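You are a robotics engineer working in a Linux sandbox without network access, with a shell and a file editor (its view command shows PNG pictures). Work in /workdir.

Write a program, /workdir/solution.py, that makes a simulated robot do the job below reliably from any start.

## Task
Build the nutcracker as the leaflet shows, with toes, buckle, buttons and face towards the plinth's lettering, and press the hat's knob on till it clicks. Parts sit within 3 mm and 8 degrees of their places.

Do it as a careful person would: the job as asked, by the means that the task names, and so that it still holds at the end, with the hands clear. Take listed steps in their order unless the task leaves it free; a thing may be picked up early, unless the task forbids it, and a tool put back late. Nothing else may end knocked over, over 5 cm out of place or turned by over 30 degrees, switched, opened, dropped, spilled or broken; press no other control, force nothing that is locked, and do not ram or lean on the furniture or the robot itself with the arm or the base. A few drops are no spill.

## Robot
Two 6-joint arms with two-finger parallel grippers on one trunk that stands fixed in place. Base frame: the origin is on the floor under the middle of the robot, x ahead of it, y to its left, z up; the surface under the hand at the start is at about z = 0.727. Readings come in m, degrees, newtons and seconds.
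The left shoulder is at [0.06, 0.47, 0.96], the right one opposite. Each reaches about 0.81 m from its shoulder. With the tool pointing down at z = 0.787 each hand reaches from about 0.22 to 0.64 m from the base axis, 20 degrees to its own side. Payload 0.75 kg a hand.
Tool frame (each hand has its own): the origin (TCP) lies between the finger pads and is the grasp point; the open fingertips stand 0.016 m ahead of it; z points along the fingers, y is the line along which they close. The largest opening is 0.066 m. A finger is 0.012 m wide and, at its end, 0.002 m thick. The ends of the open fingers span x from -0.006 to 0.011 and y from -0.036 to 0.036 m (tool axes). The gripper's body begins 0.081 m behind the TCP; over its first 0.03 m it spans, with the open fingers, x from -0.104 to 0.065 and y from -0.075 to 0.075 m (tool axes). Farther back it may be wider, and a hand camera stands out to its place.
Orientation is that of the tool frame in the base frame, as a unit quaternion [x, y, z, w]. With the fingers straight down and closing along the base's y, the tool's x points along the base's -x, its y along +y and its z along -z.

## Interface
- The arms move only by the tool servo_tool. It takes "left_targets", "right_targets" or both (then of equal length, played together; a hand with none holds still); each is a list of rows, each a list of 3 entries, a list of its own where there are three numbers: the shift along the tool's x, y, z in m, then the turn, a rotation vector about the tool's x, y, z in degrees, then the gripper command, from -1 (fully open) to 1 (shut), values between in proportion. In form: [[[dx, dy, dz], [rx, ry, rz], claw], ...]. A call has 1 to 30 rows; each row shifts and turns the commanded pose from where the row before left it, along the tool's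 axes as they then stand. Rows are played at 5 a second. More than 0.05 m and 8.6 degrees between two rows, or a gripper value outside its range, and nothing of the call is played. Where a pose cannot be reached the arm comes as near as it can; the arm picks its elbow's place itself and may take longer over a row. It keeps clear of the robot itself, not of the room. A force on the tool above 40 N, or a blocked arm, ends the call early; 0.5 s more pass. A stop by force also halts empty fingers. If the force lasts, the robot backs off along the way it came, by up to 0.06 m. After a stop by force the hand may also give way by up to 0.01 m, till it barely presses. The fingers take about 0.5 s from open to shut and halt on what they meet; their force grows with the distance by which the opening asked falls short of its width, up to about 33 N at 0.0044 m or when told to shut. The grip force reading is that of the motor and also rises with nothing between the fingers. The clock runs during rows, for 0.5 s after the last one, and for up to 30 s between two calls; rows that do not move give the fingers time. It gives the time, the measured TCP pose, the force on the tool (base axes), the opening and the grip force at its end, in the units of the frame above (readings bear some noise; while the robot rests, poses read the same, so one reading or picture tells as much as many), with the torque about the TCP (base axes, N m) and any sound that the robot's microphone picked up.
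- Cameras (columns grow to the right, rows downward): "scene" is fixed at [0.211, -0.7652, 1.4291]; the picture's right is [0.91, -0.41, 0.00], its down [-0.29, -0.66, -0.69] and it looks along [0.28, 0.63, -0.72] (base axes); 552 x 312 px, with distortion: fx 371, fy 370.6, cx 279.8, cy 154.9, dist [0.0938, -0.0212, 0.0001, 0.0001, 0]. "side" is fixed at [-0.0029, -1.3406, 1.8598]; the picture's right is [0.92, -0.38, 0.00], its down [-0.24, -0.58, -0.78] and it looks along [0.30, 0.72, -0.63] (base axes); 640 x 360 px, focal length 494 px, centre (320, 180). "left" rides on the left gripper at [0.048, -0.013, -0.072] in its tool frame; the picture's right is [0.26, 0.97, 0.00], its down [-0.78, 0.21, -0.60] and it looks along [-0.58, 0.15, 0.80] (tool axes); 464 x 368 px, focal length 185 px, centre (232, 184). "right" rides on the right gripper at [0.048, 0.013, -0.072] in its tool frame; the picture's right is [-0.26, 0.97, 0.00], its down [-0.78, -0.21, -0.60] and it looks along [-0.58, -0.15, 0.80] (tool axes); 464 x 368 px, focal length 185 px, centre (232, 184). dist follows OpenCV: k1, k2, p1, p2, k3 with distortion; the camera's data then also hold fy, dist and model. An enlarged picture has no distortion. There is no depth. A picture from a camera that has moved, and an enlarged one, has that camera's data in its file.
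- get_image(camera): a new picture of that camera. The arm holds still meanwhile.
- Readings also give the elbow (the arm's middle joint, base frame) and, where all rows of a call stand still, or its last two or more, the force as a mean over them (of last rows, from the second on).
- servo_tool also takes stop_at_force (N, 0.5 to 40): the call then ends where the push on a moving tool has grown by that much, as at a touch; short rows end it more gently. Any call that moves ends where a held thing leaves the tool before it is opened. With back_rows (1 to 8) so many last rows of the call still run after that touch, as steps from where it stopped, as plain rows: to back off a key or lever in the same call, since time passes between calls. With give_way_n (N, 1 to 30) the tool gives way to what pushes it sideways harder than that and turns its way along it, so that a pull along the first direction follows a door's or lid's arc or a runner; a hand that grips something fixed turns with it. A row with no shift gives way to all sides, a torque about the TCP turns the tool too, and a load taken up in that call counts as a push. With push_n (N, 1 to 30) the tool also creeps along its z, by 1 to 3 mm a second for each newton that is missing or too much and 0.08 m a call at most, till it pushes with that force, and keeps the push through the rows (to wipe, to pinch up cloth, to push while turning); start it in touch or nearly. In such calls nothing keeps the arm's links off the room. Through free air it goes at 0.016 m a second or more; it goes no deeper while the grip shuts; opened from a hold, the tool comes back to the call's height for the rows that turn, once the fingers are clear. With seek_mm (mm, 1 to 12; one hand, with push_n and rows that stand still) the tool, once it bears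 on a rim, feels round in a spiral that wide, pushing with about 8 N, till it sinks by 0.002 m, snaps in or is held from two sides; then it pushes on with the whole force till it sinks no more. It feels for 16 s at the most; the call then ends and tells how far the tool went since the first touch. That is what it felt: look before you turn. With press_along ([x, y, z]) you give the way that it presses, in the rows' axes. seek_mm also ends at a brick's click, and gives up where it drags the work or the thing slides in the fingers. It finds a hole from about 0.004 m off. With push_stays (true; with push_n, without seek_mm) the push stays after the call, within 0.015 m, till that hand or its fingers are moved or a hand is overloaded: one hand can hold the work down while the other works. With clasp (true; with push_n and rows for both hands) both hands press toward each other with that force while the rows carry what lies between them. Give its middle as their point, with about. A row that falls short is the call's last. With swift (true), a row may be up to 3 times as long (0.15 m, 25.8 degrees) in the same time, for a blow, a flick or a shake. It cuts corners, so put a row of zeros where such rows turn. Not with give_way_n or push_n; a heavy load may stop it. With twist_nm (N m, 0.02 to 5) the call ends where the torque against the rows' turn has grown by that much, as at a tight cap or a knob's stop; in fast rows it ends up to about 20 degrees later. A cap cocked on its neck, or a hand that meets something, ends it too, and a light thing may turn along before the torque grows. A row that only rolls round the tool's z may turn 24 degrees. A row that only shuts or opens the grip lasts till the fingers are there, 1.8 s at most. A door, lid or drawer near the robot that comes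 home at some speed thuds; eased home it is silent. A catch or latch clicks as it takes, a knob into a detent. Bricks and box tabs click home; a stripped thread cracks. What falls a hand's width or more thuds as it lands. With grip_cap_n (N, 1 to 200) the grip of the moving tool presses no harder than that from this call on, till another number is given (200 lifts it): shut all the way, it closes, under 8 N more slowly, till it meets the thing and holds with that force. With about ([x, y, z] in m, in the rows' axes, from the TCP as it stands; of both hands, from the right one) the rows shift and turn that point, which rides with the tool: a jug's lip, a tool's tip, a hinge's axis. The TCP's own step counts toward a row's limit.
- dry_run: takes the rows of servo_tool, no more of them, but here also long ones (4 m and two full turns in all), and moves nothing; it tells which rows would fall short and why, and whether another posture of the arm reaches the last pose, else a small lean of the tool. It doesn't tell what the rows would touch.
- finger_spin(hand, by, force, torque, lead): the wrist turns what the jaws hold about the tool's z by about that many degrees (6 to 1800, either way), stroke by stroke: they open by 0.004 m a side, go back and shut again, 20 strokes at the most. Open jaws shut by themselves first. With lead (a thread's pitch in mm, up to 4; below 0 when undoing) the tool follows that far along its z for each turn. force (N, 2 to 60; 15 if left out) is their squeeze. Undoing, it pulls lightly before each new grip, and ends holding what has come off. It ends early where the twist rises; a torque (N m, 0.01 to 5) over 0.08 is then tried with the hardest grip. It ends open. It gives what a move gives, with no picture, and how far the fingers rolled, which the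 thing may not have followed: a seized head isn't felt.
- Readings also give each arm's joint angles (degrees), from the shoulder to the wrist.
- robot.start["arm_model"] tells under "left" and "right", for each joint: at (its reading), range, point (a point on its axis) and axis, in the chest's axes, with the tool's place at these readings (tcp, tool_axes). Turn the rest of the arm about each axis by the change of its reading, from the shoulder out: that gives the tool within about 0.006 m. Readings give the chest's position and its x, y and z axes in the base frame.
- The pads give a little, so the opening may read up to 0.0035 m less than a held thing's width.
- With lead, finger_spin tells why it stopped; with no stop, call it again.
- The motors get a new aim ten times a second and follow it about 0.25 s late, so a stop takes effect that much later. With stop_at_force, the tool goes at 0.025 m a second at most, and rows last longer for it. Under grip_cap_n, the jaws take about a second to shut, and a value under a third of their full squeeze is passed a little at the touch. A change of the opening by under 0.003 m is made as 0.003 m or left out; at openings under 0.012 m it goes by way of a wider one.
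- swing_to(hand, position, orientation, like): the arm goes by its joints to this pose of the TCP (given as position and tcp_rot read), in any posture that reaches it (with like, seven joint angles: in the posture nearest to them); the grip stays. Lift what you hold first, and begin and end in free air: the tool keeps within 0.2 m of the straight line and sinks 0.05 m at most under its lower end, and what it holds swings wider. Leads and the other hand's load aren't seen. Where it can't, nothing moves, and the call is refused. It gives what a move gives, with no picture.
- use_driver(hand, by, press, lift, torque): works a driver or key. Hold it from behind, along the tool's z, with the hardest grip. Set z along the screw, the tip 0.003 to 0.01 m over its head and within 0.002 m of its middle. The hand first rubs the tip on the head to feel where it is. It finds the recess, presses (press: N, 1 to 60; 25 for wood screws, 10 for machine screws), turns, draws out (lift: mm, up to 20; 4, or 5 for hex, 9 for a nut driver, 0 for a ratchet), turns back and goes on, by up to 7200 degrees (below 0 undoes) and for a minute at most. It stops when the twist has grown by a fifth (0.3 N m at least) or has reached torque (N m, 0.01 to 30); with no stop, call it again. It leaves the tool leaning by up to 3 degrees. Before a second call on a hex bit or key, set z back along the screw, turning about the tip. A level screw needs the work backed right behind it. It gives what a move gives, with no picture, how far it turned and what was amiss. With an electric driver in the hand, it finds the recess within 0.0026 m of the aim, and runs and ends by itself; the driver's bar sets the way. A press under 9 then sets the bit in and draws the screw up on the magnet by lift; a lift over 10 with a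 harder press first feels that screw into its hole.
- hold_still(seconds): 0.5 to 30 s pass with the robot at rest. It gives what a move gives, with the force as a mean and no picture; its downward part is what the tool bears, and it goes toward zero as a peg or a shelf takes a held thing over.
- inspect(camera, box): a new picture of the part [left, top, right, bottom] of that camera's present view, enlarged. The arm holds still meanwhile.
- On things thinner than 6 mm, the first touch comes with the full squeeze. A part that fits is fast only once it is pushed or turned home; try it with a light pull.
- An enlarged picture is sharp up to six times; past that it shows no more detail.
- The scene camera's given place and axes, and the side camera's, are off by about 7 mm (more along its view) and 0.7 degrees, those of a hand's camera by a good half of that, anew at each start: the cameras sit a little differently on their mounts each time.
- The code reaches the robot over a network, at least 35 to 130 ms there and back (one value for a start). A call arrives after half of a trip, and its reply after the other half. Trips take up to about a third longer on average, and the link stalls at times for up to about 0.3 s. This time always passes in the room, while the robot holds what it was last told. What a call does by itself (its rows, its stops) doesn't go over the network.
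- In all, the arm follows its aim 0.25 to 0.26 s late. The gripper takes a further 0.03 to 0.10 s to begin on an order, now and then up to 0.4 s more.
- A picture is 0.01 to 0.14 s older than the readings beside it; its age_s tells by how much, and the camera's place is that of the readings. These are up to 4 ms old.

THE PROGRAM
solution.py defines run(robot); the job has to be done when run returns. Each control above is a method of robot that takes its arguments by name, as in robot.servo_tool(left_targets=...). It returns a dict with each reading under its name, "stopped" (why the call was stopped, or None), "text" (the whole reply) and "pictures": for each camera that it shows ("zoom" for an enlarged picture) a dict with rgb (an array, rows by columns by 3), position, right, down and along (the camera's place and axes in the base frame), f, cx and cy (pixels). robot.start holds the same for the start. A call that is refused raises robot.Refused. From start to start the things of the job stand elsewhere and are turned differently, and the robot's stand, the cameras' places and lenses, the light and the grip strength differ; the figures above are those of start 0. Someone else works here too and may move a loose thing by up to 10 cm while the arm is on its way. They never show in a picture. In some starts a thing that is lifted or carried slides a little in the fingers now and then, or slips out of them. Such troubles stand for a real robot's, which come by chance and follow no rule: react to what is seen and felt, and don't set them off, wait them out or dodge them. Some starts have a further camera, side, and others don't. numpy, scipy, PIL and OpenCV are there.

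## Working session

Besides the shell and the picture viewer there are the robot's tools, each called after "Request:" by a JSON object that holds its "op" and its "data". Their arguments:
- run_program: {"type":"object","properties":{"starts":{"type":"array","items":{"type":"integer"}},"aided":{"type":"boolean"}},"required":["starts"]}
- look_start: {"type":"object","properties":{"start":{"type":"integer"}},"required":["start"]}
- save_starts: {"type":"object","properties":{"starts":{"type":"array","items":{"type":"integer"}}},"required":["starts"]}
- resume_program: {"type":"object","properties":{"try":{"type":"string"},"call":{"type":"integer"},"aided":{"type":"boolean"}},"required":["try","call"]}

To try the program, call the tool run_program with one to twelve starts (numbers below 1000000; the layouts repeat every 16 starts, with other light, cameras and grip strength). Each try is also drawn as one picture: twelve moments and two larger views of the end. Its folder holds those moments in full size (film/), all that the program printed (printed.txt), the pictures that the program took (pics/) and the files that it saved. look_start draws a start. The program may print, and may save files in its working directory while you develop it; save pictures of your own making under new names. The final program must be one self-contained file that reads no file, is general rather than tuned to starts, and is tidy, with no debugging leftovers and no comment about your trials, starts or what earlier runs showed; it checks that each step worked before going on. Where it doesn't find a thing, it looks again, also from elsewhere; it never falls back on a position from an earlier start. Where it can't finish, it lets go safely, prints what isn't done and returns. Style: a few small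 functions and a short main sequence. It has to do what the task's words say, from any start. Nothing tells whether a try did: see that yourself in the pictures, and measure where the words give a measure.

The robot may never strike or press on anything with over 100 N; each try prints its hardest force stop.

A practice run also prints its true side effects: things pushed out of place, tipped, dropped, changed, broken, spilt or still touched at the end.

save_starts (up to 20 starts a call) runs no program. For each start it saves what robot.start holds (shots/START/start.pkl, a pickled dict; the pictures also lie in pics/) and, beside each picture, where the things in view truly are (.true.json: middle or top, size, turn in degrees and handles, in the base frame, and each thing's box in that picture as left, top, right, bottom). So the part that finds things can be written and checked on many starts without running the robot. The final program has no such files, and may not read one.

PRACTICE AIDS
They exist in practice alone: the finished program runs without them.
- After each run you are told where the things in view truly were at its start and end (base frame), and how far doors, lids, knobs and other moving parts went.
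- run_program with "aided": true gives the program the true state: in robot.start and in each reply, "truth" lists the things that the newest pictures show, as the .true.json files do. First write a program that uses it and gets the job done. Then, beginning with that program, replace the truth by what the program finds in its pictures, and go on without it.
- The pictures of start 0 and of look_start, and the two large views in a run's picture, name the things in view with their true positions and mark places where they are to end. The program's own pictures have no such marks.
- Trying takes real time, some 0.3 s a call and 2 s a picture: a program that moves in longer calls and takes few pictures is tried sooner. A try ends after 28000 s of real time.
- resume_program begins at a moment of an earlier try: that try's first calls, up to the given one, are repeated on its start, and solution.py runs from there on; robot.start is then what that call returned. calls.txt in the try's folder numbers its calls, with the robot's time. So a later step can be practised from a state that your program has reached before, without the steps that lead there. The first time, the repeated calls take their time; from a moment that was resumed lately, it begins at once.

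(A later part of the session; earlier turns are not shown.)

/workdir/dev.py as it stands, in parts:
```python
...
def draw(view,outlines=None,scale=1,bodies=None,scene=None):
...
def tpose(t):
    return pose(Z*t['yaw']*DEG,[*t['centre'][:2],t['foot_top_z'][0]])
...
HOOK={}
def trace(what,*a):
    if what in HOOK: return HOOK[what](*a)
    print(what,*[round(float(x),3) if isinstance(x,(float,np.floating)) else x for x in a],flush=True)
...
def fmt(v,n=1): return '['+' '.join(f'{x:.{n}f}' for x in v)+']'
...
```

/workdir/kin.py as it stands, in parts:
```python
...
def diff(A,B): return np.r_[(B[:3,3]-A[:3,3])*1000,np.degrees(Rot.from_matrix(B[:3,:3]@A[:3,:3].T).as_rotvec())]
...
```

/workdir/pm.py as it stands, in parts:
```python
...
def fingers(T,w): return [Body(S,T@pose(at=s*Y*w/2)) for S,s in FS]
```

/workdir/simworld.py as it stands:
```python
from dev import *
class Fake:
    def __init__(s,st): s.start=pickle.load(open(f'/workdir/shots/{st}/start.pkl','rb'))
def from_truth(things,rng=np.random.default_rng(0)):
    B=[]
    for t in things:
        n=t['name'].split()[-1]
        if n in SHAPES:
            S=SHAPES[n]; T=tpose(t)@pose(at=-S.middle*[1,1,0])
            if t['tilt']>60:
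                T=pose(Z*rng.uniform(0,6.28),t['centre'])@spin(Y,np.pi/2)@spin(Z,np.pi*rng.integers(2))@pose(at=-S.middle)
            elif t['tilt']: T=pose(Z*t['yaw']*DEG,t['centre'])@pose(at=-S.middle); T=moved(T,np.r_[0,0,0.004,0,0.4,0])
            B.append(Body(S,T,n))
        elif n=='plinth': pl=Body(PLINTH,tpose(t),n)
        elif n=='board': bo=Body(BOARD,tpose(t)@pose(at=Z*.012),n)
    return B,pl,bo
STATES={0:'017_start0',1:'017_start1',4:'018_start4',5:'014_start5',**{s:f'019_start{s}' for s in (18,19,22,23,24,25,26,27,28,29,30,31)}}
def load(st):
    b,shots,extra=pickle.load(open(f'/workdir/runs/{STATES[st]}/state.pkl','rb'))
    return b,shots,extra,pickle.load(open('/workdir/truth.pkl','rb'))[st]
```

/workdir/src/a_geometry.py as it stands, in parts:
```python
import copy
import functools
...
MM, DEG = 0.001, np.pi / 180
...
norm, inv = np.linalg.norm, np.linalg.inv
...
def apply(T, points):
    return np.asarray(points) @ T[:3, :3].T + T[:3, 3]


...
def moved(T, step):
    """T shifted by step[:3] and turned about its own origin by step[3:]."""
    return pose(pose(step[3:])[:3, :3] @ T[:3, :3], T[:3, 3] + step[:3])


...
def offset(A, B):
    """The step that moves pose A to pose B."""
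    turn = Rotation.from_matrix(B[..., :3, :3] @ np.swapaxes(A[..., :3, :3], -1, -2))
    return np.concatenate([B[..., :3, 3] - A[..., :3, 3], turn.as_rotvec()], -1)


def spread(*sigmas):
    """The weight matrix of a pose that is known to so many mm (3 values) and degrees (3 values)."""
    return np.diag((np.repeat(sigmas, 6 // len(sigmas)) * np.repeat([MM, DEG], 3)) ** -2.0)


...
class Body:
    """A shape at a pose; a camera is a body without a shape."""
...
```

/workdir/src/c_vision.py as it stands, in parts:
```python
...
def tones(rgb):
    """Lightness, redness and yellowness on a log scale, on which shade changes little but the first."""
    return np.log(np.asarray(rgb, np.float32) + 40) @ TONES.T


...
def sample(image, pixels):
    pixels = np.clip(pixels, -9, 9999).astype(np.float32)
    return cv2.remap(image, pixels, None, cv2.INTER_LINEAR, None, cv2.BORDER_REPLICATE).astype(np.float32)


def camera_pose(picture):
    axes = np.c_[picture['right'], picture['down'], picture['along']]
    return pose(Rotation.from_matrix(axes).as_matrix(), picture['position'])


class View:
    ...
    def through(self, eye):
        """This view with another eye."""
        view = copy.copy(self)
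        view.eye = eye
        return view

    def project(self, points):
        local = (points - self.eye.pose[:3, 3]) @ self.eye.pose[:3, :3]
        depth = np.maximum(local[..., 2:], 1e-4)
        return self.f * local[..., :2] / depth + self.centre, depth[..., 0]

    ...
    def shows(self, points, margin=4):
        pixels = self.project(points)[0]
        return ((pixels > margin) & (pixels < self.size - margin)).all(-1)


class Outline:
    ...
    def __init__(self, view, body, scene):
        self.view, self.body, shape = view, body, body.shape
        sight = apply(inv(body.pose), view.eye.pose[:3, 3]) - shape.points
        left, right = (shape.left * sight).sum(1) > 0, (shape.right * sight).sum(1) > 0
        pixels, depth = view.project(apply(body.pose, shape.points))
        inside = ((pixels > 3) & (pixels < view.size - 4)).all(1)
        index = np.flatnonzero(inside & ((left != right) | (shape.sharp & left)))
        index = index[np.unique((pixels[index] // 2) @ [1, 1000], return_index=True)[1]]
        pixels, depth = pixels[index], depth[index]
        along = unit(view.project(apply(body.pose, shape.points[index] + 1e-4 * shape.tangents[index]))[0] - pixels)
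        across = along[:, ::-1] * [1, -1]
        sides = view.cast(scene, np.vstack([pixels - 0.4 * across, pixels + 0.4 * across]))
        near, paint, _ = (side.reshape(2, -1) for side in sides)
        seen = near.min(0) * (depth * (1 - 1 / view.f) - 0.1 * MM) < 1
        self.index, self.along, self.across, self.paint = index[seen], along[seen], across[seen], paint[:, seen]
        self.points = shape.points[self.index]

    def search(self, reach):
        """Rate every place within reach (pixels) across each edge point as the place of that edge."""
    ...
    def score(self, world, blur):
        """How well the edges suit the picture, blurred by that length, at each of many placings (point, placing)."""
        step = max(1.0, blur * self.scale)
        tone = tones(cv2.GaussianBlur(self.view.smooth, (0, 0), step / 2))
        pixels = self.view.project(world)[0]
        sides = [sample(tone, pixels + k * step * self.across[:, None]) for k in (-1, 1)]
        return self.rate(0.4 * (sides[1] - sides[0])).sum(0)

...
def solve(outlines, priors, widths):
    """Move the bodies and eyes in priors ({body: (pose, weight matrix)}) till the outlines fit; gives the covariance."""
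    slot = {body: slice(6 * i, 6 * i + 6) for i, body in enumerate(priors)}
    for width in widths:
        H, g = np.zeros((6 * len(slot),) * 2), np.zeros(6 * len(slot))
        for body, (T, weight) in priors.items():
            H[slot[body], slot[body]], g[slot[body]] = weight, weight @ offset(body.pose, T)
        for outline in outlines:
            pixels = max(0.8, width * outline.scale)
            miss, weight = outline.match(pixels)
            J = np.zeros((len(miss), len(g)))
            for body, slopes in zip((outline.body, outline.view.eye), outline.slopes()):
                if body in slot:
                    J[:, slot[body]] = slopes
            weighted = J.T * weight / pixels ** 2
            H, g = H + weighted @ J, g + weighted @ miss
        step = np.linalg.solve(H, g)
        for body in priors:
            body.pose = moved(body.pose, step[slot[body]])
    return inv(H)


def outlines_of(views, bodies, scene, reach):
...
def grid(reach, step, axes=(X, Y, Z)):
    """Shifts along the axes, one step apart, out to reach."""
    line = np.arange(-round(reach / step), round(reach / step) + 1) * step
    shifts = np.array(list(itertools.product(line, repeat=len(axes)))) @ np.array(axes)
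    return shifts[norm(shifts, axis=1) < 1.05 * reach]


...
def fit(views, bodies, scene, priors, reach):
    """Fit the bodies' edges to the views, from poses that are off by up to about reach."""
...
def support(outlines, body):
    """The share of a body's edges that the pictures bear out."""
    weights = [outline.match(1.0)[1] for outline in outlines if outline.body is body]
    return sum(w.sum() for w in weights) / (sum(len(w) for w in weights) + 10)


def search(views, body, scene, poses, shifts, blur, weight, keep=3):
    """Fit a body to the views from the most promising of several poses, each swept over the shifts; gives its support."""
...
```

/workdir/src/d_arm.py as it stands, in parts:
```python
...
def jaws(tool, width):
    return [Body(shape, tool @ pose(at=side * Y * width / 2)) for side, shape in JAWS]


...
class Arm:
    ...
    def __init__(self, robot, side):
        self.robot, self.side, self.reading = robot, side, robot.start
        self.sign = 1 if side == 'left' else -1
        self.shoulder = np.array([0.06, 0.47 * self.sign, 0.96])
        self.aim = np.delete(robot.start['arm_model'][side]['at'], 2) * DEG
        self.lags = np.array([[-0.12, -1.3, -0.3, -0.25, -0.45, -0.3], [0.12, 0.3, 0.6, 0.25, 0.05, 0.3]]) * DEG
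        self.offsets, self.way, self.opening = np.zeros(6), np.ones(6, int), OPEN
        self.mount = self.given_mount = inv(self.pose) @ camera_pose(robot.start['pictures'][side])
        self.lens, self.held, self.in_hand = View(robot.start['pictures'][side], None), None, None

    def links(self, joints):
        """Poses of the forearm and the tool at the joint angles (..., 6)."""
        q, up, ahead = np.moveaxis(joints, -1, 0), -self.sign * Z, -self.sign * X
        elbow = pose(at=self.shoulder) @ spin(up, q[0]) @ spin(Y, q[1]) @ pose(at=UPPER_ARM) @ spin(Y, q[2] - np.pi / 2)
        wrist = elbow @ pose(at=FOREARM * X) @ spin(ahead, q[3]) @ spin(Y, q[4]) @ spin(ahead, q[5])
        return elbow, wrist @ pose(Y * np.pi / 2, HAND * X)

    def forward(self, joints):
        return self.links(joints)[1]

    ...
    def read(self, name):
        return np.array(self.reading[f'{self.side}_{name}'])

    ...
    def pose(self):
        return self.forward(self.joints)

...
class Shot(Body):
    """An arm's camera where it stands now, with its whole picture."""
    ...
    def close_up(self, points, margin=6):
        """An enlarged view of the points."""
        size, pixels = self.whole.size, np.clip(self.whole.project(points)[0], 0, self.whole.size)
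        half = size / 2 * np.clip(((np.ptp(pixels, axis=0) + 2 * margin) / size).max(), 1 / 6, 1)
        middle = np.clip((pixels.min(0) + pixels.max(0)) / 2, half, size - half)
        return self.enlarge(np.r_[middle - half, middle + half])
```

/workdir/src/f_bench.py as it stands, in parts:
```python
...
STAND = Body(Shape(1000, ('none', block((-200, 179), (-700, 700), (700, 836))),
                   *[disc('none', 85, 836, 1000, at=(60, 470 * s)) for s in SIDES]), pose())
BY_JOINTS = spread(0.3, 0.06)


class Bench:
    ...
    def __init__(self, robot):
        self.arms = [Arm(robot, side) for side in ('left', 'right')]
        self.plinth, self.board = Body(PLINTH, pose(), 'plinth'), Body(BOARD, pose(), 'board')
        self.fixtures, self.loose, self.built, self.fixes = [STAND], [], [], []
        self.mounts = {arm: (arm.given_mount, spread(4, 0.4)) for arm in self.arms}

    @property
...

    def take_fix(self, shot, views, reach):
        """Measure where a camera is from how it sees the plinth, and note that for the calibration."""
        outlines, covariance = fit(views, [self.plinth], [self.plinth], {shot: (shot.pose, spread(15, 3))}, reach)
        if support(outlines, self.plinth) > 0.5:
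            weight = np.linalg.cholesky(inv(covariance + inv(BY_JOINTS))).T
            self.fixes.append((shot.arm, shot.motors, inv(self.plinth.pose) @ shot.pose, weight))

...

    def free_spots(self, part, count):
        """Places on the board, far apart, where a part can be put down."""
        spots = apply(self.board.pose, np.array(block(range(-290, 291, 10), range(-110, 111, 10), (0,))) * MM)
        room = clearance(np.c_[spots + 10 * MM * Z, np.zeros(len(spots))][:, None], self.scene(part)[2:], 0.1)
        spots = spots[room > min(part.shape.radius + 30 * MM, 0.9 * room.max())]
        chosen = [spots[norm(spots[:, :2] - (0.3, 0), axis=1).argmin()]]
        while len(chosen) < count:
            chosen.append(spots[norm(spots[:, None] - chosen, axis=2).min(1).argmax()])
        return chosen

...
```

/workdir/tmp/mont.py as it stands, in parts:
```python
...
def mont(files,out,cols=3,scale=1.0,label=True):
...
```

View /workdir/tmp/a.png

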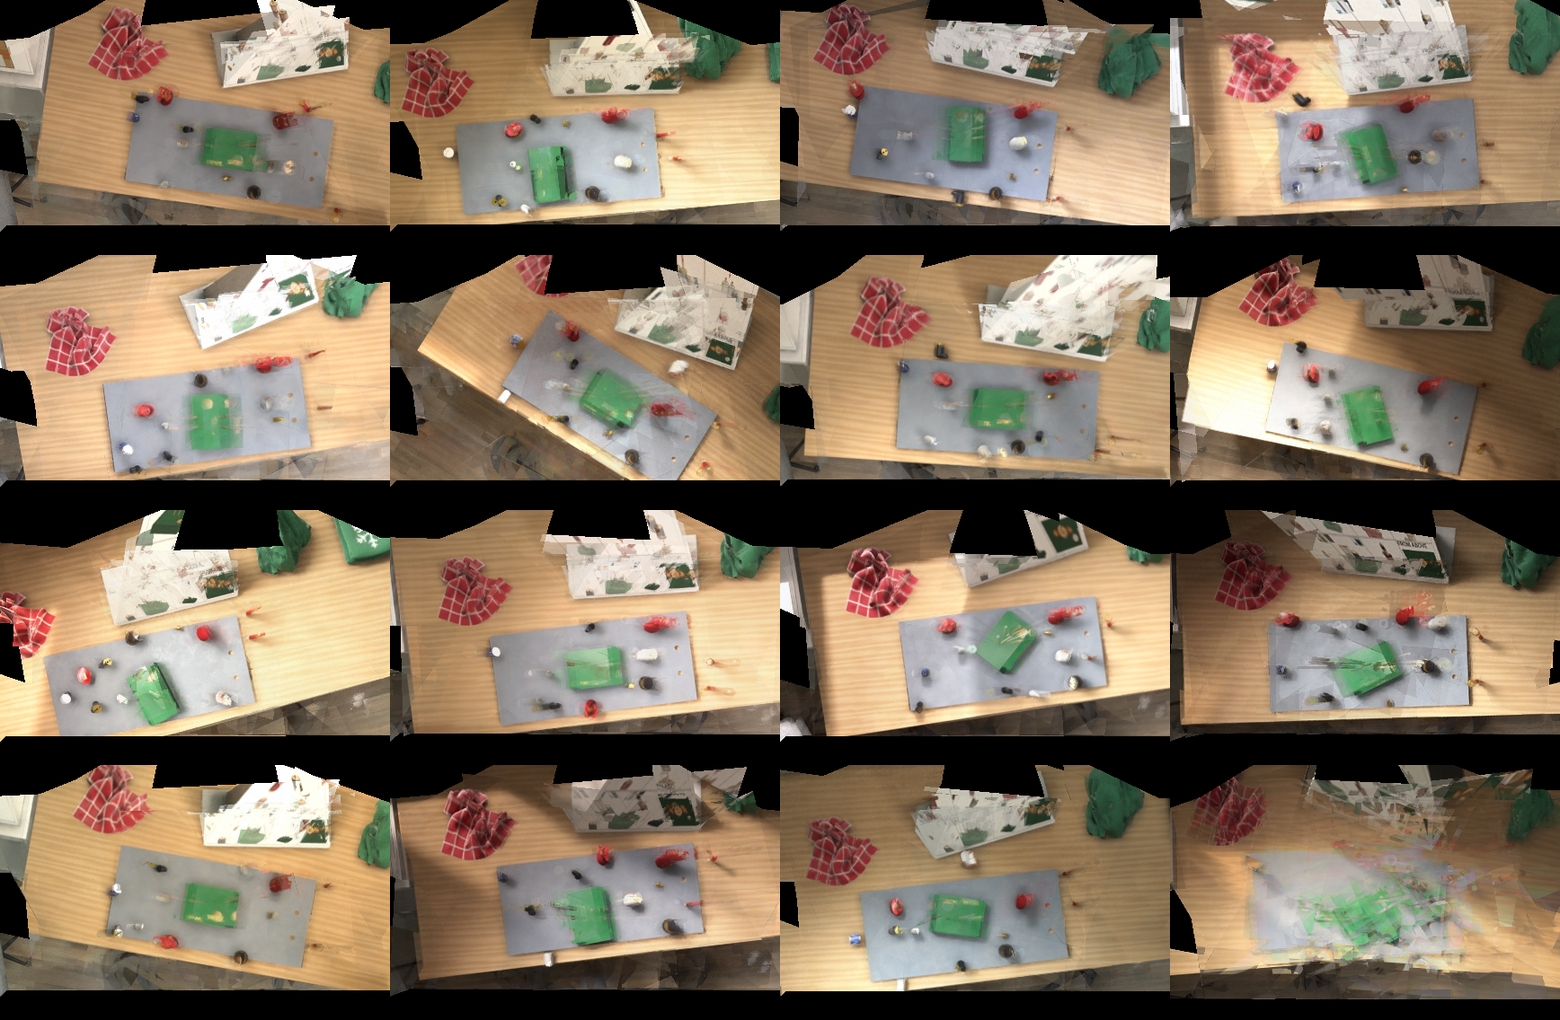

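```bash
cd /workdir && python3 - <<'E'
s=open('src/f_bench.py').read()
i=s.index("    def take_fix"); j=s.index("    def free_spots")
s=s[:i]+s[j:]
s=s.replace("BY_JOINTS = spread(0.3, 0.06)\n","")
s=s.replace("        self.fixtures, self.loose, self.built, self.fixes = [STAND], [], [], []\n        self.mounts = {arm: (arm.given_mount, spread(4, 0.4)) for arm in self.arms}\n","        self.fixtures, self.loose, self.built = [STAND], [], []\n")
s=s.replace("Body(PLINTH, pose(), 'plinth'), Body(BOARD, pose(), 'board')","Body(PLINTH, pose(at=0.74 * Z), 'plinth'), Body(BOARD, pose(), 'board')")
open('src/f_bench.py','w').write(s)
s=open('src/d_arm.py').read()
s=s.replace("        self.lens, self.held,","        self.likely_mount = self.mount, spread(4, 0.4)\n        self.lens, self.held,")
open('src/d_arm.py','w').write(s)
s=open('src/c_vision.py').read()
s=s.replace('''        self.points = shape.points[self.index]
''','''        self.points, self.scale = shape.points[self.index], view.f / np.median(depth) if len(depth) else 0
''')
s=s.replace('''    for outline in outlines:
        outline.scale = outline.view.f / np.median(outline.view.project(apply(outline.body.pose, outline.points))[1])
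''','''    for outline in outlines if reach else []:
''')
s=s.replace('''        step = max(1.0, blur * self.scale)
        tone = tones(cv2.GaussianBlur(self.view.smooth, (0, 0), step / 2))
        pixels = self.view.project(world)[0]
        sides = [sample(tone, pixels''','''        step, pixels = max(1, round(blur * self.scale)), self.view.project(world)[0]
        sides = [sample(self.view.blurred(step), pixels''')
s=s.replace('''    def project(self, points):''','''    @functools.lru_cache(40)
    def blurred(self, pixels):
        return tones(cv2.GaussianBlur(self.smooth, (0, 0), pixels / 2))

    def project(self, points):''')
open('src/c_vision.py','w').write(s)
E
git mv 2>/dev/null; mv src/g_handling.py src/i_handling.py
cat > src/g_calibration.py <<'E'


# ---------------------------------------------------------------- calibrating the arms on the plinth

BY_JOINTS = spread(0.3, 0.06)
Fix = collections.namedtuple('Fix', 'shot eye weight')


def green_patches(view, height):
    """Poses of the plinth that would explain the green patches in a view."""
    red, green, blue = np.log(view.smooth + 40.0).transpose(2, 0, 1)
    mask = cv2.morphologyEx(np.uint8(green - np.maximum(red, blue) > 0.08), cv2.MORPH_OPEN, np.ones((3, 3)))
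    for contour in cv2.findContours(mask, cv2.RETR_EXTERNAL, cv2.CHAIN_APPROX_SIMPLE)[0]:
        rays, eye = view.rays(contour[:, 0]), view.eye.pose[:3, 3]
        ground = eye + rays * (height + 20 * MM - eye[2]) / np.minimum(rays[:, 2:], -0.01)
        middle, sides, angle = cv2.minAreaRect(ground[:, :2].astype(np.float32))
        if 0.07 < min(sides) < 0.2 and 0.12 < max(sides) < 0.25:
            yield from (pose(Z * (angle + turn) * DEG, (*middle, height)) for turn in range(0, 360, 90))


def take_fix(bench, shot):
    """Where a camera is in the plinth's frame, if it shows the plinth."""
    probe = Body(PLINTH, bench.plinth.pose)
    guesses = [probe.pose, *green_patches(shot.whole, probe.pose[2, 3])]
    seen = search([shot.whole], probe, [probe], guesses, grid(20 * MM, 4 * MM), 4 * MM, spread(20, 4))
    if seen > 0.5 and shot.whole.shows(probe.corners).mean() > 0.9:
        view = shot.close_up(probe.corners, 12)
        outlines, covariance = fit([view], [probe], [probe], {shot: (shot.pose, spread(15, 3))}, 2 * MM)
        trace('fix', seen, support(outlines, probe))  #DEV
        if support(outlines, probe) > 0.55:
            return Fix(shot, inv(probe.pose) @ shot.pose, np.linalg.cholesky(inv(covariance + inv(BY_JOINTS))).T)


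def adjust(bench, fixes):
    """Find the plinth's pose, the joints' offsets and the cameras' mounts that explain the fixes; gives the worst miss."""
    plinth = fixes[-1].shot.expected @ inv(fixes[-1].eye)
    plinth = pose(Z * np.arctan2(plinth[1, 0], plinth[0, 0]), plinth[:3, 3])
    start = [(arm.offsets, arm.mount) for arm in bench.arms]

    def misses(change):
        bench.plinth.pose, found = moved(plinth, np.r_[change[:3], 0, 0, change[3]]), []
        for arm, (offsets, mount), own in zip(bench.arms, start, change[4:].reshape(2, 12)):
            arm.offsets, arm.mount = offsets + own[:6], moved(mount, own[6:])
            likely, weight = arm.likely_mount
            found += [arm.offsets / DEG / (0.5, 0.5, 0.5, 3, 2, 3), offset(likely, arm.mount) @ np.linalg.cholesky(weight)]
            if its := [(fix.shot.motors, fix.eye, fix.weight) for fix in fixes if fix.shot.arm is arm]:
                motors, eyes, weights = map(np.array, zip(*its))
                errors = offset(arm.forward(motors + arm.offsets) @ arm.mount, bench.plinth.pose @ eyes)
                found += list((weights @ errors[..., None])[..., 0])
        return np.concatenate(found)

    return np.abs(misses(least_squares(misses, np.zeros(28), loss='soft_l1', f_scale=2, x_scale=0.01, max_nfev=25).x)).max()


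def measure_mount(arm, shots):
    """Measure where a camera sits on its hand from how it sees the fingers."""
    eye, hands = Body(None, arm.mount), [jaws(pose(), shot.width) for shot in shots]
    for reach in np.array([2, 0.8, 0.4]) * MM:
        outlines = [outline for shot, hand in zip(shots, hands)
                    for outline in outlines_of([shot.whole.through(eye)], hand[:2], hand, reach)]
        solve(outlines, {eye: (arm.mount, spread(2, 0.3))}, reach * np.geomspace(1, 0.3, 5))
    arm.likely_mount = eye.pose, spread(0.15, 0.15, 0.3, 0.15, 0.15, 0.1)
E
sed -i 's/^import copy$/import collections\nimport copy/' src/a_geometry.py
cat > tmp/c1.py <<'E'
from simworld import *
def cu(s,pts,margin=6):
    v=max(s.views,key=lambda v:v.shows(pts).mean()); return v if v.shows(pts).all() else s.whole
Shot.close_up=cu
for st in map(int,sys.argv[1:]):
    b,shots,extra,tr=load(st); t0=time.time(); out=[]
    for a in b.arms: a.offsets=np.zeros(6); a.mount=a.given_mount; a.likely_mount=a.mount,spread(4,.4)
    b.plinth.pose=pose(at=.74*Z); fixes=[]; S=[]
    HOOK['fix']=lambda a,c:S.append((a,c))
    for s in shots+extra:
        s.pose=s.expected; f=take_fix(b,s)
        if not f: out.append('-'); continue
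        fixes.append(f); w=adjust(b,fixes); out.append(f'{w:.0f}')
        if w>15: fixes=fixes[-1:]; adjust(b,fixes); out[-1]+='!'
    for a in b.arms: measure_mount(a,[s for s in extra if s.arm is a])
    w=adjust(b,fixes); T=tpose([t for t in tr if 'plinth' in t['name']][0])
    print(st,*out,f'| {w:.1f} minsup',fmt(np.min(S,0),2),fmt(kin.diff(T,b.plinth.pose)[[0,1,2,5]]),*[fmt(np.degrees(a.offsets)) for a in b.arms],f'{time.time()-t0:.0f}s',flush=True)
    for s in shots+extra: s.pose=s.expected
    pickle.dump((b,shots,extra,fixes),open(f'tmp/cal{st}.pkl','wb'))
E
(./py tmp/c1.py 0 1 18 19 4 5 22 23 & ./py tmp/c1.py 24 25 26 27 28 29 30 31; wait) 2>&1 | tail -30
```

```text
24 - - 2 2 2 - - - 3 - 3 3 4 5 4 5 - 5 5 18! 1 2 | 2.4 minsup [0.60 0.60] [20.7 -5.5 1.6 -1.6] [0.0 0.0 -0.0 -0.0 -0.0 -0.0] [0.0 0.3 -0.3 -3.5 -0.0 0.9] 8s
0 - - 1 1 1 1 - 1 1 1 3 4 4 4 4 4 4 4 4 4 4 4 | 4.2 minsup [0.77 0.77] [1.2 -3.3 -1.2 -0.3] [0.1 0.1 -0.1 0.4 -1.3 3.0] [0.2 0.2 -0.0 -1.7 0.2 -1.7] 8s
1 - 0 1 9 10 - - - - - 10 10 9 9 9 9 9 9 9 9 9 9 | 9.3 minsup [0.52 0.51] [-4.2 -1.0 -0.7 -0.1] [0.3 -0.1 0.3 -0.2 0.4 2.0] [-0.8 0.3 -0.1 0.8 3.0 -5.8] 7s
25 1 - 1 4 5 5 - 5 5 4 5 5 6 9 8 9 9 9 9 9 9 9 | 9.1 minsup [0.73 0.73] [2.6 0.7 0.6 -0.5] [0.4 -0.1 0.3 -0.9 -1.4 -0.7] [-1.6 -0.2 -0.4 3.5 1.3 -2.5] 9s
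18 1 - 2 4 3 - - 3 4 4 4 4 4 4 4 4 5 5 5 5 5 5 | 4.7 minsup [0.76 0.75] [5.1 -6.4 1.4 -1.3] [2.3 0.6 -1.2 -3.7 -1.6 1.1] [-1.5 -0.3 0.1 1.6 1.7 0.2] 9s
26 0 - 1 3 4 - - 4 7 7 8 8 8 8 8 8 9 9 8 9 8 8 | 8.4 minsup [0.64 0.64] [-4.9 -1.1 -0.9 0.0] [-0.7 -0.1 -0.3 2.2 2.3 -4.9] [-0.3 0.3 -0.2 0.0 2.3 -1.6] 8s
19 1 - 1 2 3 16! - 10 26! 2 2 2 2 2 2 3 3 3 3 22! 2 - | 4.8 minsup [0.56 0.55] [11.3 2.8 -8.2 -0.2] [-0.0 0.0 0.0 0.0 0.0 0.0] [0.0 -0.4 -0.4 3.8 -3.9 3.6] 10s
27 1 - 5 23! 5 6 - 6 5 6 6 6 6 6 6 6 6 9 9 9 9 9 | 8.8 minsup [0.63 0.63] [-3.9 4.6 -0.9 -0.1] [0.8 0.3 -0.2 -3.7 2.5 -0.3] [-1.7 -0.1 0.0 5.3 1.4 0.1] 10s
4 1 - 1 1 1 - - 1 2 2 2 3 2 3 3 4 4 4 4 4 4 4 | 4.1 minsup [0.69 0.70] [2.3 -3.2 -0.3 -0.2] [-0.3 -0.3 -0.0 1.9 -1.5 -0.2] [0.4 0.3 -0.3 -2.6 0.8 -1.7] 8s
28 1 - 1 1 2 2 - 2 2 2 2 2 3 2 3 3 3 3 3 3 3 3 | 4.1 minsup [0.68 0.68] [1.6 -4.5 0.1 -0.1] [0.5 0.2 -0.3 0.3 -1.8 1.0] [-0.4 0.2 -0.2 -0.9 1.1 -1.0] 8s
5 0 - 1 2 3 3 - 3 5 6 6 6 6 6 6 6 8 8 9 9 9 9 | 8.9 minsup [0.72 0.72] [-3.9 -3.1 -0.9 0.0] [-0.2 -0.1 0.3 1.2 0.6 0.5] [0.5 -0.0 0.4 -2.7 1.1 1.3] 8s
29 1 - 1 2 3 3 - 5 4 4 4 4 5 6 7 7 7 8 8 8 8 8 | 8.6 minsup [0.71 0.71] [3.2 -3.1 0.9 0.1] [-1.3 -0.3 -0.1 4.4 -0.9 -2.4] [-1.9 -0.3 -0.6 3.5 2.3 -0.5] 8s
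30 1 - 2 3 5 - - - 5 - 6 7 6 6 7 6 6 7 7 7 7 7 | 6.6 minsup [0.69 0.69] [2.2 -1.6 -1.8 -0.7] [1.9 0.3 -0.1 -4.4 -1.6 -0.9] [0.6 0.4 -0.4 -2.8 0.2 -0.1] 8s
22 0 - 10 20! 2 - - 2 2 2 2 2 2 2 3 3 3 3 3 2 3 3 | 3.3 minsup [0.62 0.62] [3.0 -6.4 -1.8 -0.7] [-0.1 0.0 0.0 2.0 -2.4 6.7] [-0.2 0.2 0.2 -2.1 0.5 0.7] 9s
31 2 - 1 5 6 - - - 6 - 5 6 7 7 7 7 7 7 7 7 8 8 | 7.4 minsup [0.62 0.62] [-3.5 -0.1 0.0 -0.4] [0.9 0.4 -0.5 -2.6 1.2 -4.8] [0.8 0.2 -0.1 -2.8 1.2 0.6] 8s
23 1 - 1 2 2 - - 2 2 3 - 57! 0 - 2 2 2 2 2 3 4 4 | 6.1 minsup [0.71 0.70] [15.2 -57.3 0.3 -0.4] [-0.0 -0.0 -0.1 -1.0 2.0 0.7] [-0.1 -0.1 -0.3 1.8 0.2 -1.6] 8s
```

```bash
cd /workdir && ls runs/019_start19/pics | head -12 | tr '\n' ' '; cat > tmp/c2.py <<'E'
from simworld import *
import json
for st in (19,24,27):
    out=[]; 
    for f in sorted(glob.glob(f'runs/019_start{st}/pics/*.json')):
        if 'true' in f or '000_' in f: continue
        d=json.load(open(f)); T=camera_pose(d)
        if 'zoom' not in f: T0=T; first=True
        elif first: e=kin.diff(T0,T); out.append(f'{norm(e[:3]):.1f}/{norm(e[3:]):.1f}'); first=False
    print(st,*out)
E
./py tmp/c2.py
```

```text
000_left.json 000_left.png 000_right.json 000_right.png 000_scene.json 000_scene.png 000_side.json 000_side.png 007_left.json 007_left.png 008_zoom.json 008_zoom.png 19 0.0/0.0 0.0/0.0 0.0/0.0 0.0/0.0 0.0/0.0 0.0/0.0 0.0/0.0 0.0/0.0 0.0/0.0 0.0/0.0 0.0/0.0 0.0/0.0 0.0/0.0 0.0/0.0 0.0/0.0 0.0/0.0 0.0/0.0 0.0/0.0 0.0/0.0 0.0/0.0 0.0/0.0 0.0/0.0
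24 0.0/0.0 0.0/0.0 0.0/0.0 0.0/0.0 0.0/0.0 0.0/0.0 0.0/0.0 0.0/0.0 0.0/0.0 0.0/0.0 0.0/0.0 0.0/0.0 0.0/0.0 0.0/0.0 0.0/0.0 0.0/0.0 0.0/0.0 0.0/0.0 0.0/0.0 0.0/0.0 0.0/0.0 0.0/0.0
27 0.0/0.0 0.0/0.0 0.0/0.0 0.0/0.0 0.0/0.0 0.0/0.0 0.0/0.0 0.0/0.0 0.0/0.0 0.0/0.0 0.0/0.0 0.0/0.0 0.0/0.0 0.0/0.0 0.0/0.0 0.0/0.0 0.0/0.0 0.0/0.0 0.0/0.0 0.0/0.0 0.0/0.0 0.0/0.0
```

```bash
cd /workdir && cat > tmp/c3.py <<'E'
from simworld import *
def cu(s,pts,margin=6):
    v=max(s.views,key=lambda v:v.shows(pts).mean()); s.used=v if v.shows(pts).all() else s.whole; return s.used
Shot.close_up=cu
ALL={};ims=[]
for st in map(int,sys.argv[1:]):
    b,shots,extra,tr=load(st); fixes=[];S=[];sup=[]
    HOOK['fix']=lambda a,c:S.append((a,c))
    for s in shots+extra:
        s.pose=s.expected; f=take_fix(b,s)
        if f: fixes.append(f); sup.append(S[-1][1])
    for a in b.arms: a.likely_mount=b.mounts[a]
    adjust(b,fixes); out=[]
    for f,k in zip(fixes,sup):
        e=offset(f.shot.expected,b.plinth.pose@f.eye); r=np.abs(f.weight@e).max(); out.append(f'{f.shot.arm.side[0]}{k:.2f}/{r:.0f}')
        if r>7.5:
            f.shot.pose=b.plinth.pose@f.eye; im=draw(f.shot.used,bodies=[b.plinth]); R=np.kron(np.eye(2),(f.shot.pose@inv(f.shot.arm.mount))[:3,:3].T)
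            cv2.putText(im,f'{st} {k:.2f} {r:.0f}',(5,20),0,.6,(255,255,0),2); ims.append(im); print('  ',st,k.round(2),r.round(),fmt(R@e*np.repeat([1000,57.3],3)),fmt(np.degrees(f.shot.motors),0))
    print(st,*out)
    ALL[st]=(b.plinth.pose,[(a.side,a.offsets,a.mount,a.likely_mount) for a in b.arms],[(f.shot.arm.side,f.shot.motors,f.eye,f.weight,k) for f,k in zip(fixes,sup)])
pickle.dump(ALL,open('tmp/fixes.pkl','wb')); mont(ims[:12],'tmp/a.png',4,0.8)
E
./py tmp/c3.py 1 5 19 22 24 25 26 27 29
```

```text
1 l0.84/2 l0.81/1 l0.88/2 l0.79/4 l0.82/2 r0.83/3 l0.71/1 l0.80/1 l0.84/1 l0.82/2 l0.76/1 l0.82/3 r0.85/3 r0.80/1 r0.77/1 r0.84/2 r0.76/1 r0.77/2
   5 0.76 8.0 [-0.8 -6.9 -7.1 -1.0 0.9 -0.6] [5 -20 125 17 35 154]
   5 0.78 9.0 [-6.8 2.9 -4.2 0.7 1.4 0.0] [80 45 66 -53 85 71]
5 l0.83/4 l0.82/3 l0.82/2 l0.79/6 r0.76/8 r0.77/4 r0.82/1 r0.77/3 l0.72/2 l0.84/2 l0.86/3 l0.81/1 l0.88/2 l0.80/2 r0.78/9 r0.87/1 r0.85/2 r0.80/2 r0.74/1 r0.77/3
   19 0.79 26.0 [0.7 -10.4 8.7 -0.7 -0.2 -1.0] [27 62 20 40 101 -147]
19 l0.85/3 l0.83/2 l0.77/1 l0.79/4 r0.81/2 r0.83/2 r0.83/2 r0.80/2 l0.75/1 l0.81/2 l0.75/1 l0.76/2 l0.71/1 l0.72/4 r0.84/3 r0.78/2 r0.80/3 r0.79/26 r0.83/1
22 l0.81/4 l0.83/2 l0.78/1 l0.77/2 r0.87/2 r0.84/1 r0.88/1 l0.79/2 l0.77/2 l0.82/2 l0.83/4 l0.84/1 l0.74/1 r0.87/2 r0.79/2 r0.87/2 r0.79/2 r0.83/3 r0.84/2
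24 l0.83/1 l0.86/3 l0.85/1 l0.83/2 l0.88/1 r0.77/1 l0.76/4 l0.83/3 l0.75/3 l0.85/2 l0.76/4 l0.78/4 r0.77/2 r0.74/2 r0.87/2 r0.70/2 r0.69/1
   25 0.75 9.0 [-5.1 -6.0 -2.2 -1.3 1.1 -0.2] [65 59 25 -25 102 168]
25 l0.84/6 l0.82/4 l0.78/2 l0.82/4 r0.84/2 r0.82/1 r0.82/1 r0.73/3 l0.85/3 l0.85/3 l0.83/2 l0.75/9 l0.80/3 l0.81/3 r0.81/1 r0.80/2 r0.87/3 r0.85/1 r0.86/2 r0.81/2
   26 0.64 9.0 [-10.5 17.0 -37.9 -0.9 3.6 2.1] [20 10 80 -15 100 -80]
26 l0.81/1 l0.84/3 l0.78/6 l0.79/2 r0.73/3 r0.64/9 r0.78/2 r0.75/1 l0.84/5 l0.83/2 l0.84/2 l0.78/2 l0.81/2 l0.78/2 r0.80/3 r0.80/3 r0.78/4 r0.76/3 r0.82/5 r0.75/4
   27 0.81 9.0 [1.1 1.0 1.2 0.5 -0.4 -0.0] [91 48 62 -65 87 64]
   27 0.87 8.0 [-1.2 -1.2 -0.3 -0.5 0.3 -0.0] [80 39 56 -43 77 -156]
27 l0.82/4 l0.88/2 l0.84/5 r0.76/4 r0.75/2 r0.84/3 r0.72/4 l0.84/3 l0.83/4 l0.72/5 l0.78/1 l0.83/2 l0.86/3 r0.81/9 r0.87/8 r0.80/2 r0.72/4 r0.72/5 r0.84/2
   29 0.74 9.0 [-6.0 -1.1 -1.9 -0.2 1.3 -0.2] [65 44 51 -30 86 139]
29 l0.82/4 l0.84/3 l0.79/2 l0.86/1 l0.87/4 r0.78/2 r0.80/2 r0.79/1 r0.78/3 l0.74/3 l0.85/3 l0.74/9 l0.82/3 l0.80/2 l0.88/3 r0.82/4 r0.71/4 r0.86/6 r0.83/4 r0.77/2 r0.82/3
```

View /workdir/tmp/a.png

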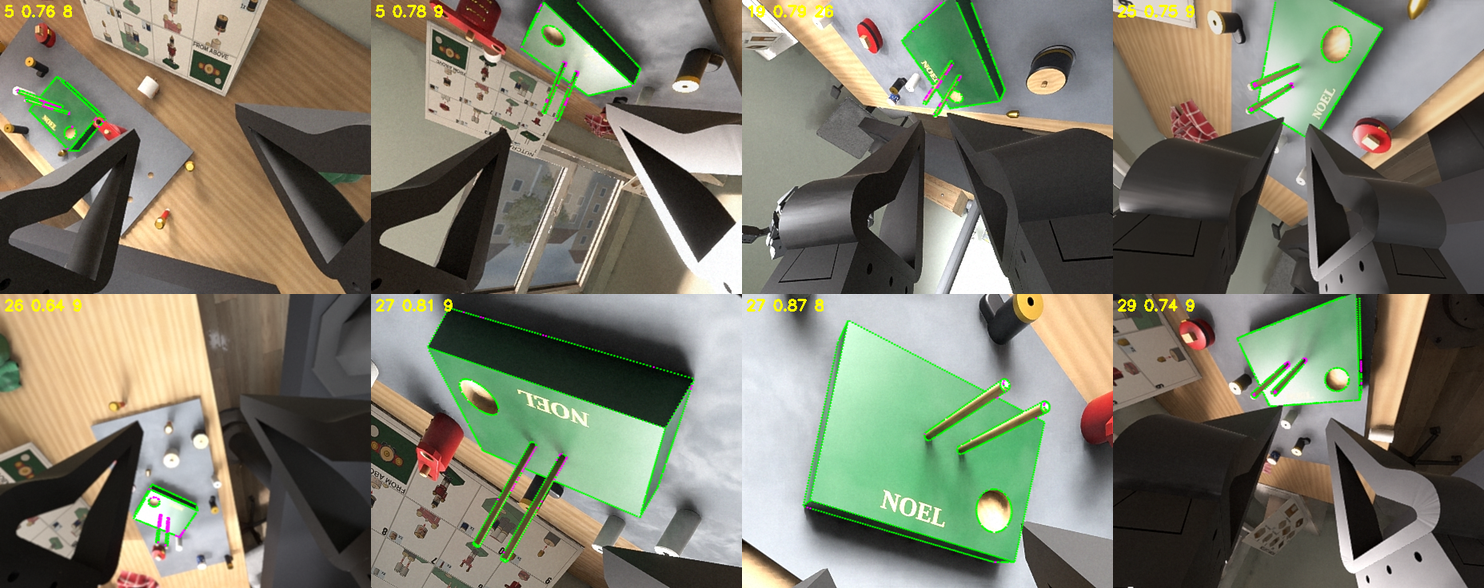

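```bash
cd /workdir && sed -i 's/        if f: fixes.append(f); sup/        if f and s.used is not s.whole: fixes.append(f); sup/; s/; mont(ims.*$//' tmp/c3.py && ./py tmp/c3.py 0 1 4 5 18 19 22 24 25 26 27 28 29 30 >/dev/null; cat > tmp/c4.py <<'E'
from simworld import *
ALL=pickle.load(open('tmp/fixes.pkl','rb')); arms={s:Arm(Fake(0),s) for s in ('left','right')}
def U(a,q,cx):
    e,t=a.links(q); return 9.8*(0.75*(t@np.r_[cx,0,-0.11,1])[...,2]+0.7*(e@np.r_[.17,0,0,1])[...,2]+0.55*e[...,2,3])
def tau(a,q,cx=0.0): return np.stack([-(U(a,q+1e-4*np.eye(6)[j],cx)-U(a,q,cx))/1e-4 for j in range(6)],-1)
def run(st,mode):
    T0,A,F=ALL[st]; D=[]
    for side,off,m,lk in A:
        f=[x for x in F if x[0]==side]; q=np.array([x[1] for x in f]); D.append((arms[side],off,m,lk,q,np.array([x[2] for x in f]),np.array([x[3] for x in f]),tau(arms[side],q,0.01)))
    def res(x):
        T=moved(T0,np.r_[x[:3],0,0,x[3]]); out=[];pri=[]
        for (a,off,m,lk,q,E,W,t),o in zip(D,x[4:].reshape(2,18)):
            M=moved(m,o[6:12]); qq=q+off+o[:6]; B=np.eye(4)
            if mode=='flex': qq=qq+o[12:]*t/[1,7,4,.7,.7,.07]
            if mode=='lash': qq=qq+o[12:]*np.tanh(t/[1,.1,.1,.05,.05,.01])
            if mode=='gain': qq=qq+o[12:]*(q-q.mean(0))
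            if mode=='base': B=pose(at=a.shoulder)@moved(B,o[12:])@pose(at=-a.shoulder)
            pri+=[(off+o[:6])/DEG/(1,.5,.5,3,2,3),offset(lk[0],M)@np.linalg.cholesky(lk[1]),o[12:]/DEG]
            out+=list((W@offset(B@a.forward(qq)@M,T@E)[...,None])[...,0])
        res.rms=np.sqrt(np.mean(np.concatenate(out)**2)); return np.concatenate(out+pri)
    x=least_squares(res,np.zeros(40),x_scale=.01,max_nfev=10).x; res(x)
    return res.rms,np.degrees(x[4:].reshape(2,18)[:,12:]).ravel()
for st in ALL:
    R={m:run(st,m) for m in ('none','flex','lash','gain','base')}
    print(st,len(ALL[st][2]),*[f'{m} {r[0]:.2f}' for m,r in R.items()],fmt(R[sys.argv[1]][1]))
E
./py tmp/c4.py lash
```

```text
Traceback (most recent call last):
  File "/workdir/tmp/c4.py", line 24, in <module>
    R={m:run(st,m) for m in ('none','flex','lash','gain','base')}
         ~~~^^^^^^
  File "/workdir/tmp/c4.py", line 9, in run
    f=[x for x in F if x[0]==side]; q=np.array([x[1] for x in f]); D.append((arms[side],off,m,lk,q,np.array([x[2] for x in f]),np.array([x[3] for x in f]),tau(arms[side],q,0.01)))
                                                                                                                                                           ~~~^^^^^^^^^^^^^^^^^^^
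  File "/workdir/tmp/c4.py", line 5, in tau
    def tau(a,q,cx=0.0): return np.stack([-(U(a,q+1e-4*np.eye(6)[j],cx)-U(a,q,cx))/1e-4 for j in range(6)],-1)
                                                ~^~~~~~~~~~~~~~~~~~
ValueError: operands could not be broadcast together with shapes (0,) (6,) 
```

```bash
cd /workdir && sed -i 's/if v.shows(pts).all() else/if v.shows(pts).all() or len(s.views)==1 else/' tmp/c3.py tmp/c1.py && ./py tmp/c3.py 0 1 4 5 18 19 22 24 25 26 27 28 29 30 | grep '^  '; ./py tmp/c4.py lash
```

```text
   19 0.88 30.0 [2.5 -7.1 7.6 -0.4 -0.2 -0.9] [27 62 20 40 101 -147]
   25 0.67 15.0 [-4.6 -5.2 -2.5 -1.3 1.1 -0.3] [65 59 25 -25 102 168]
   27 0.87 8.0 [-1.1 -0.8 -0.2 -0.5 0.3 0.1] [80 39 56 -43 77 -156]
   29 0.64 8.0 [-3.5 -0.1 -0.9 -0.1 0.8 -0.1] [65 44 51 -30 86 139]
   29 0.86 9.0 [0.3 2.7 2.0 0.3 -0.2 -0.1] [37 62 22 33 88 -157]
   29 0.85 9.0 [1.9 2.8 1.1 0.1 -0.3 0.1] [21 49 60 57 78 -165]
0 12 none 1.02 flex 0.88 lash 0.91 gain 0.83 base 0.75 [0.0 0.2 -0.2 -0.1 -0.1 -0.0 0.0 0.2 -0.1 -0.1 0.1 -0.1]
1 13 none 0.92 flex 0.82 lash 0.86 gain 0.77 base 0.81 [0.0 -0.1 0.2 -0.0 0.0 0.0 -0.0 0.2 -0.0 -0.0 -0.1 0.0]
4 12 none 1.51 flex 1.35 lash 1.46 gain 1.34 base 0.85 [-0.0 -0.1 -0.1 -0.0 -0.1 0.0 0.0 0.2 -0.1 0.1 -0.0 -0.0]
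5 12 none 1.03 flex 0.90 lash 1.03 gain 0.85 base 0.61 [-0.0 0.1 0.1 0.0 -0.0 0.0 0.0 0.1 0.3 -0.0 -0.0 0.0]
18 13 none 1.45 flex 1.19 lash 1.19 gain 1.25 base 0.90 [0.0 0.4 -0.9 0.2 0.1 -0.1 -0.0 -0.3 0.1 0.1 0.0 0.1]
19 11 none 3.35 flex 2.97 lash 3.14 gain 2.17 base 3.06 [0.0 -0.1 -0.0 -0.0 -0.0 0.0 0.0 -0.8 0.5 -0.0 -0.0 -0.4]
22 13 none 1.28 flex 1.19 lash 1.26 gain 1.17 base 1.01 [0.0 -0.1 0.1 -0.0 -0.0 0.0 -0.0 0.1 0.3 -0.0 0.0 -0.0]
24 12 none 1.62 flex 1.42 lash 1.54 gain 1.33 base 1.12 [-0.0 0.2 -0.5 -0.0 0.1 0.1 0.0 0.3 -0.2 0.1 0.0 0.0]
25 12 none 2.74 flex 2.56 lash 2.69 gain 2.51 base 2.47 [0.0 -0.4 0.6 0.1 -0.0 -0.1 -0.0 -0.3 -0.1 -0.0 0.0 -0.0]
26 16 none 1.75 flex 1.53 lash 1.55 gain 1.55 base 1.22 [-0.0 -0.1 -0.2 0.1 0.1 -0.0 0.0 0.3 -0.2 -0.1 -0.1 -0.1]
27 12 none 1.97 flex 1.70 lash 1.79 gain 1.83 base 1.03 [0.0 0.1 -0.1 0.1 0.0 -0.1 0.0 -0.1 0.1 -0.2 -0.1 -0.0]
28 16 none 1.13 flex 1.07 lash 1.07 gain 0.98 base 1.03 [0.0 0.2 -0.3 0.1 0.0 0.0 -0.0 0.2 -0.2 -0.1 0.0 -0.0]
29 13 none 2.72 flex 2.37 lash 2.66 gain 2.28 base 1.30 [0.0 -0.7 0.3 0.1 0.0 -0.0 -0.0 -0.5 -0.2 0.0 0.0 0.0]
30 12 none 1.49 flex 1.33 lash 1.43 gain 1.28 base 0.76 [-0.0 0.3 -0.1 0.1 0.1 -0.1 -0.0 0.4 -0.4 -0.1 -0.1 0.0]
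```

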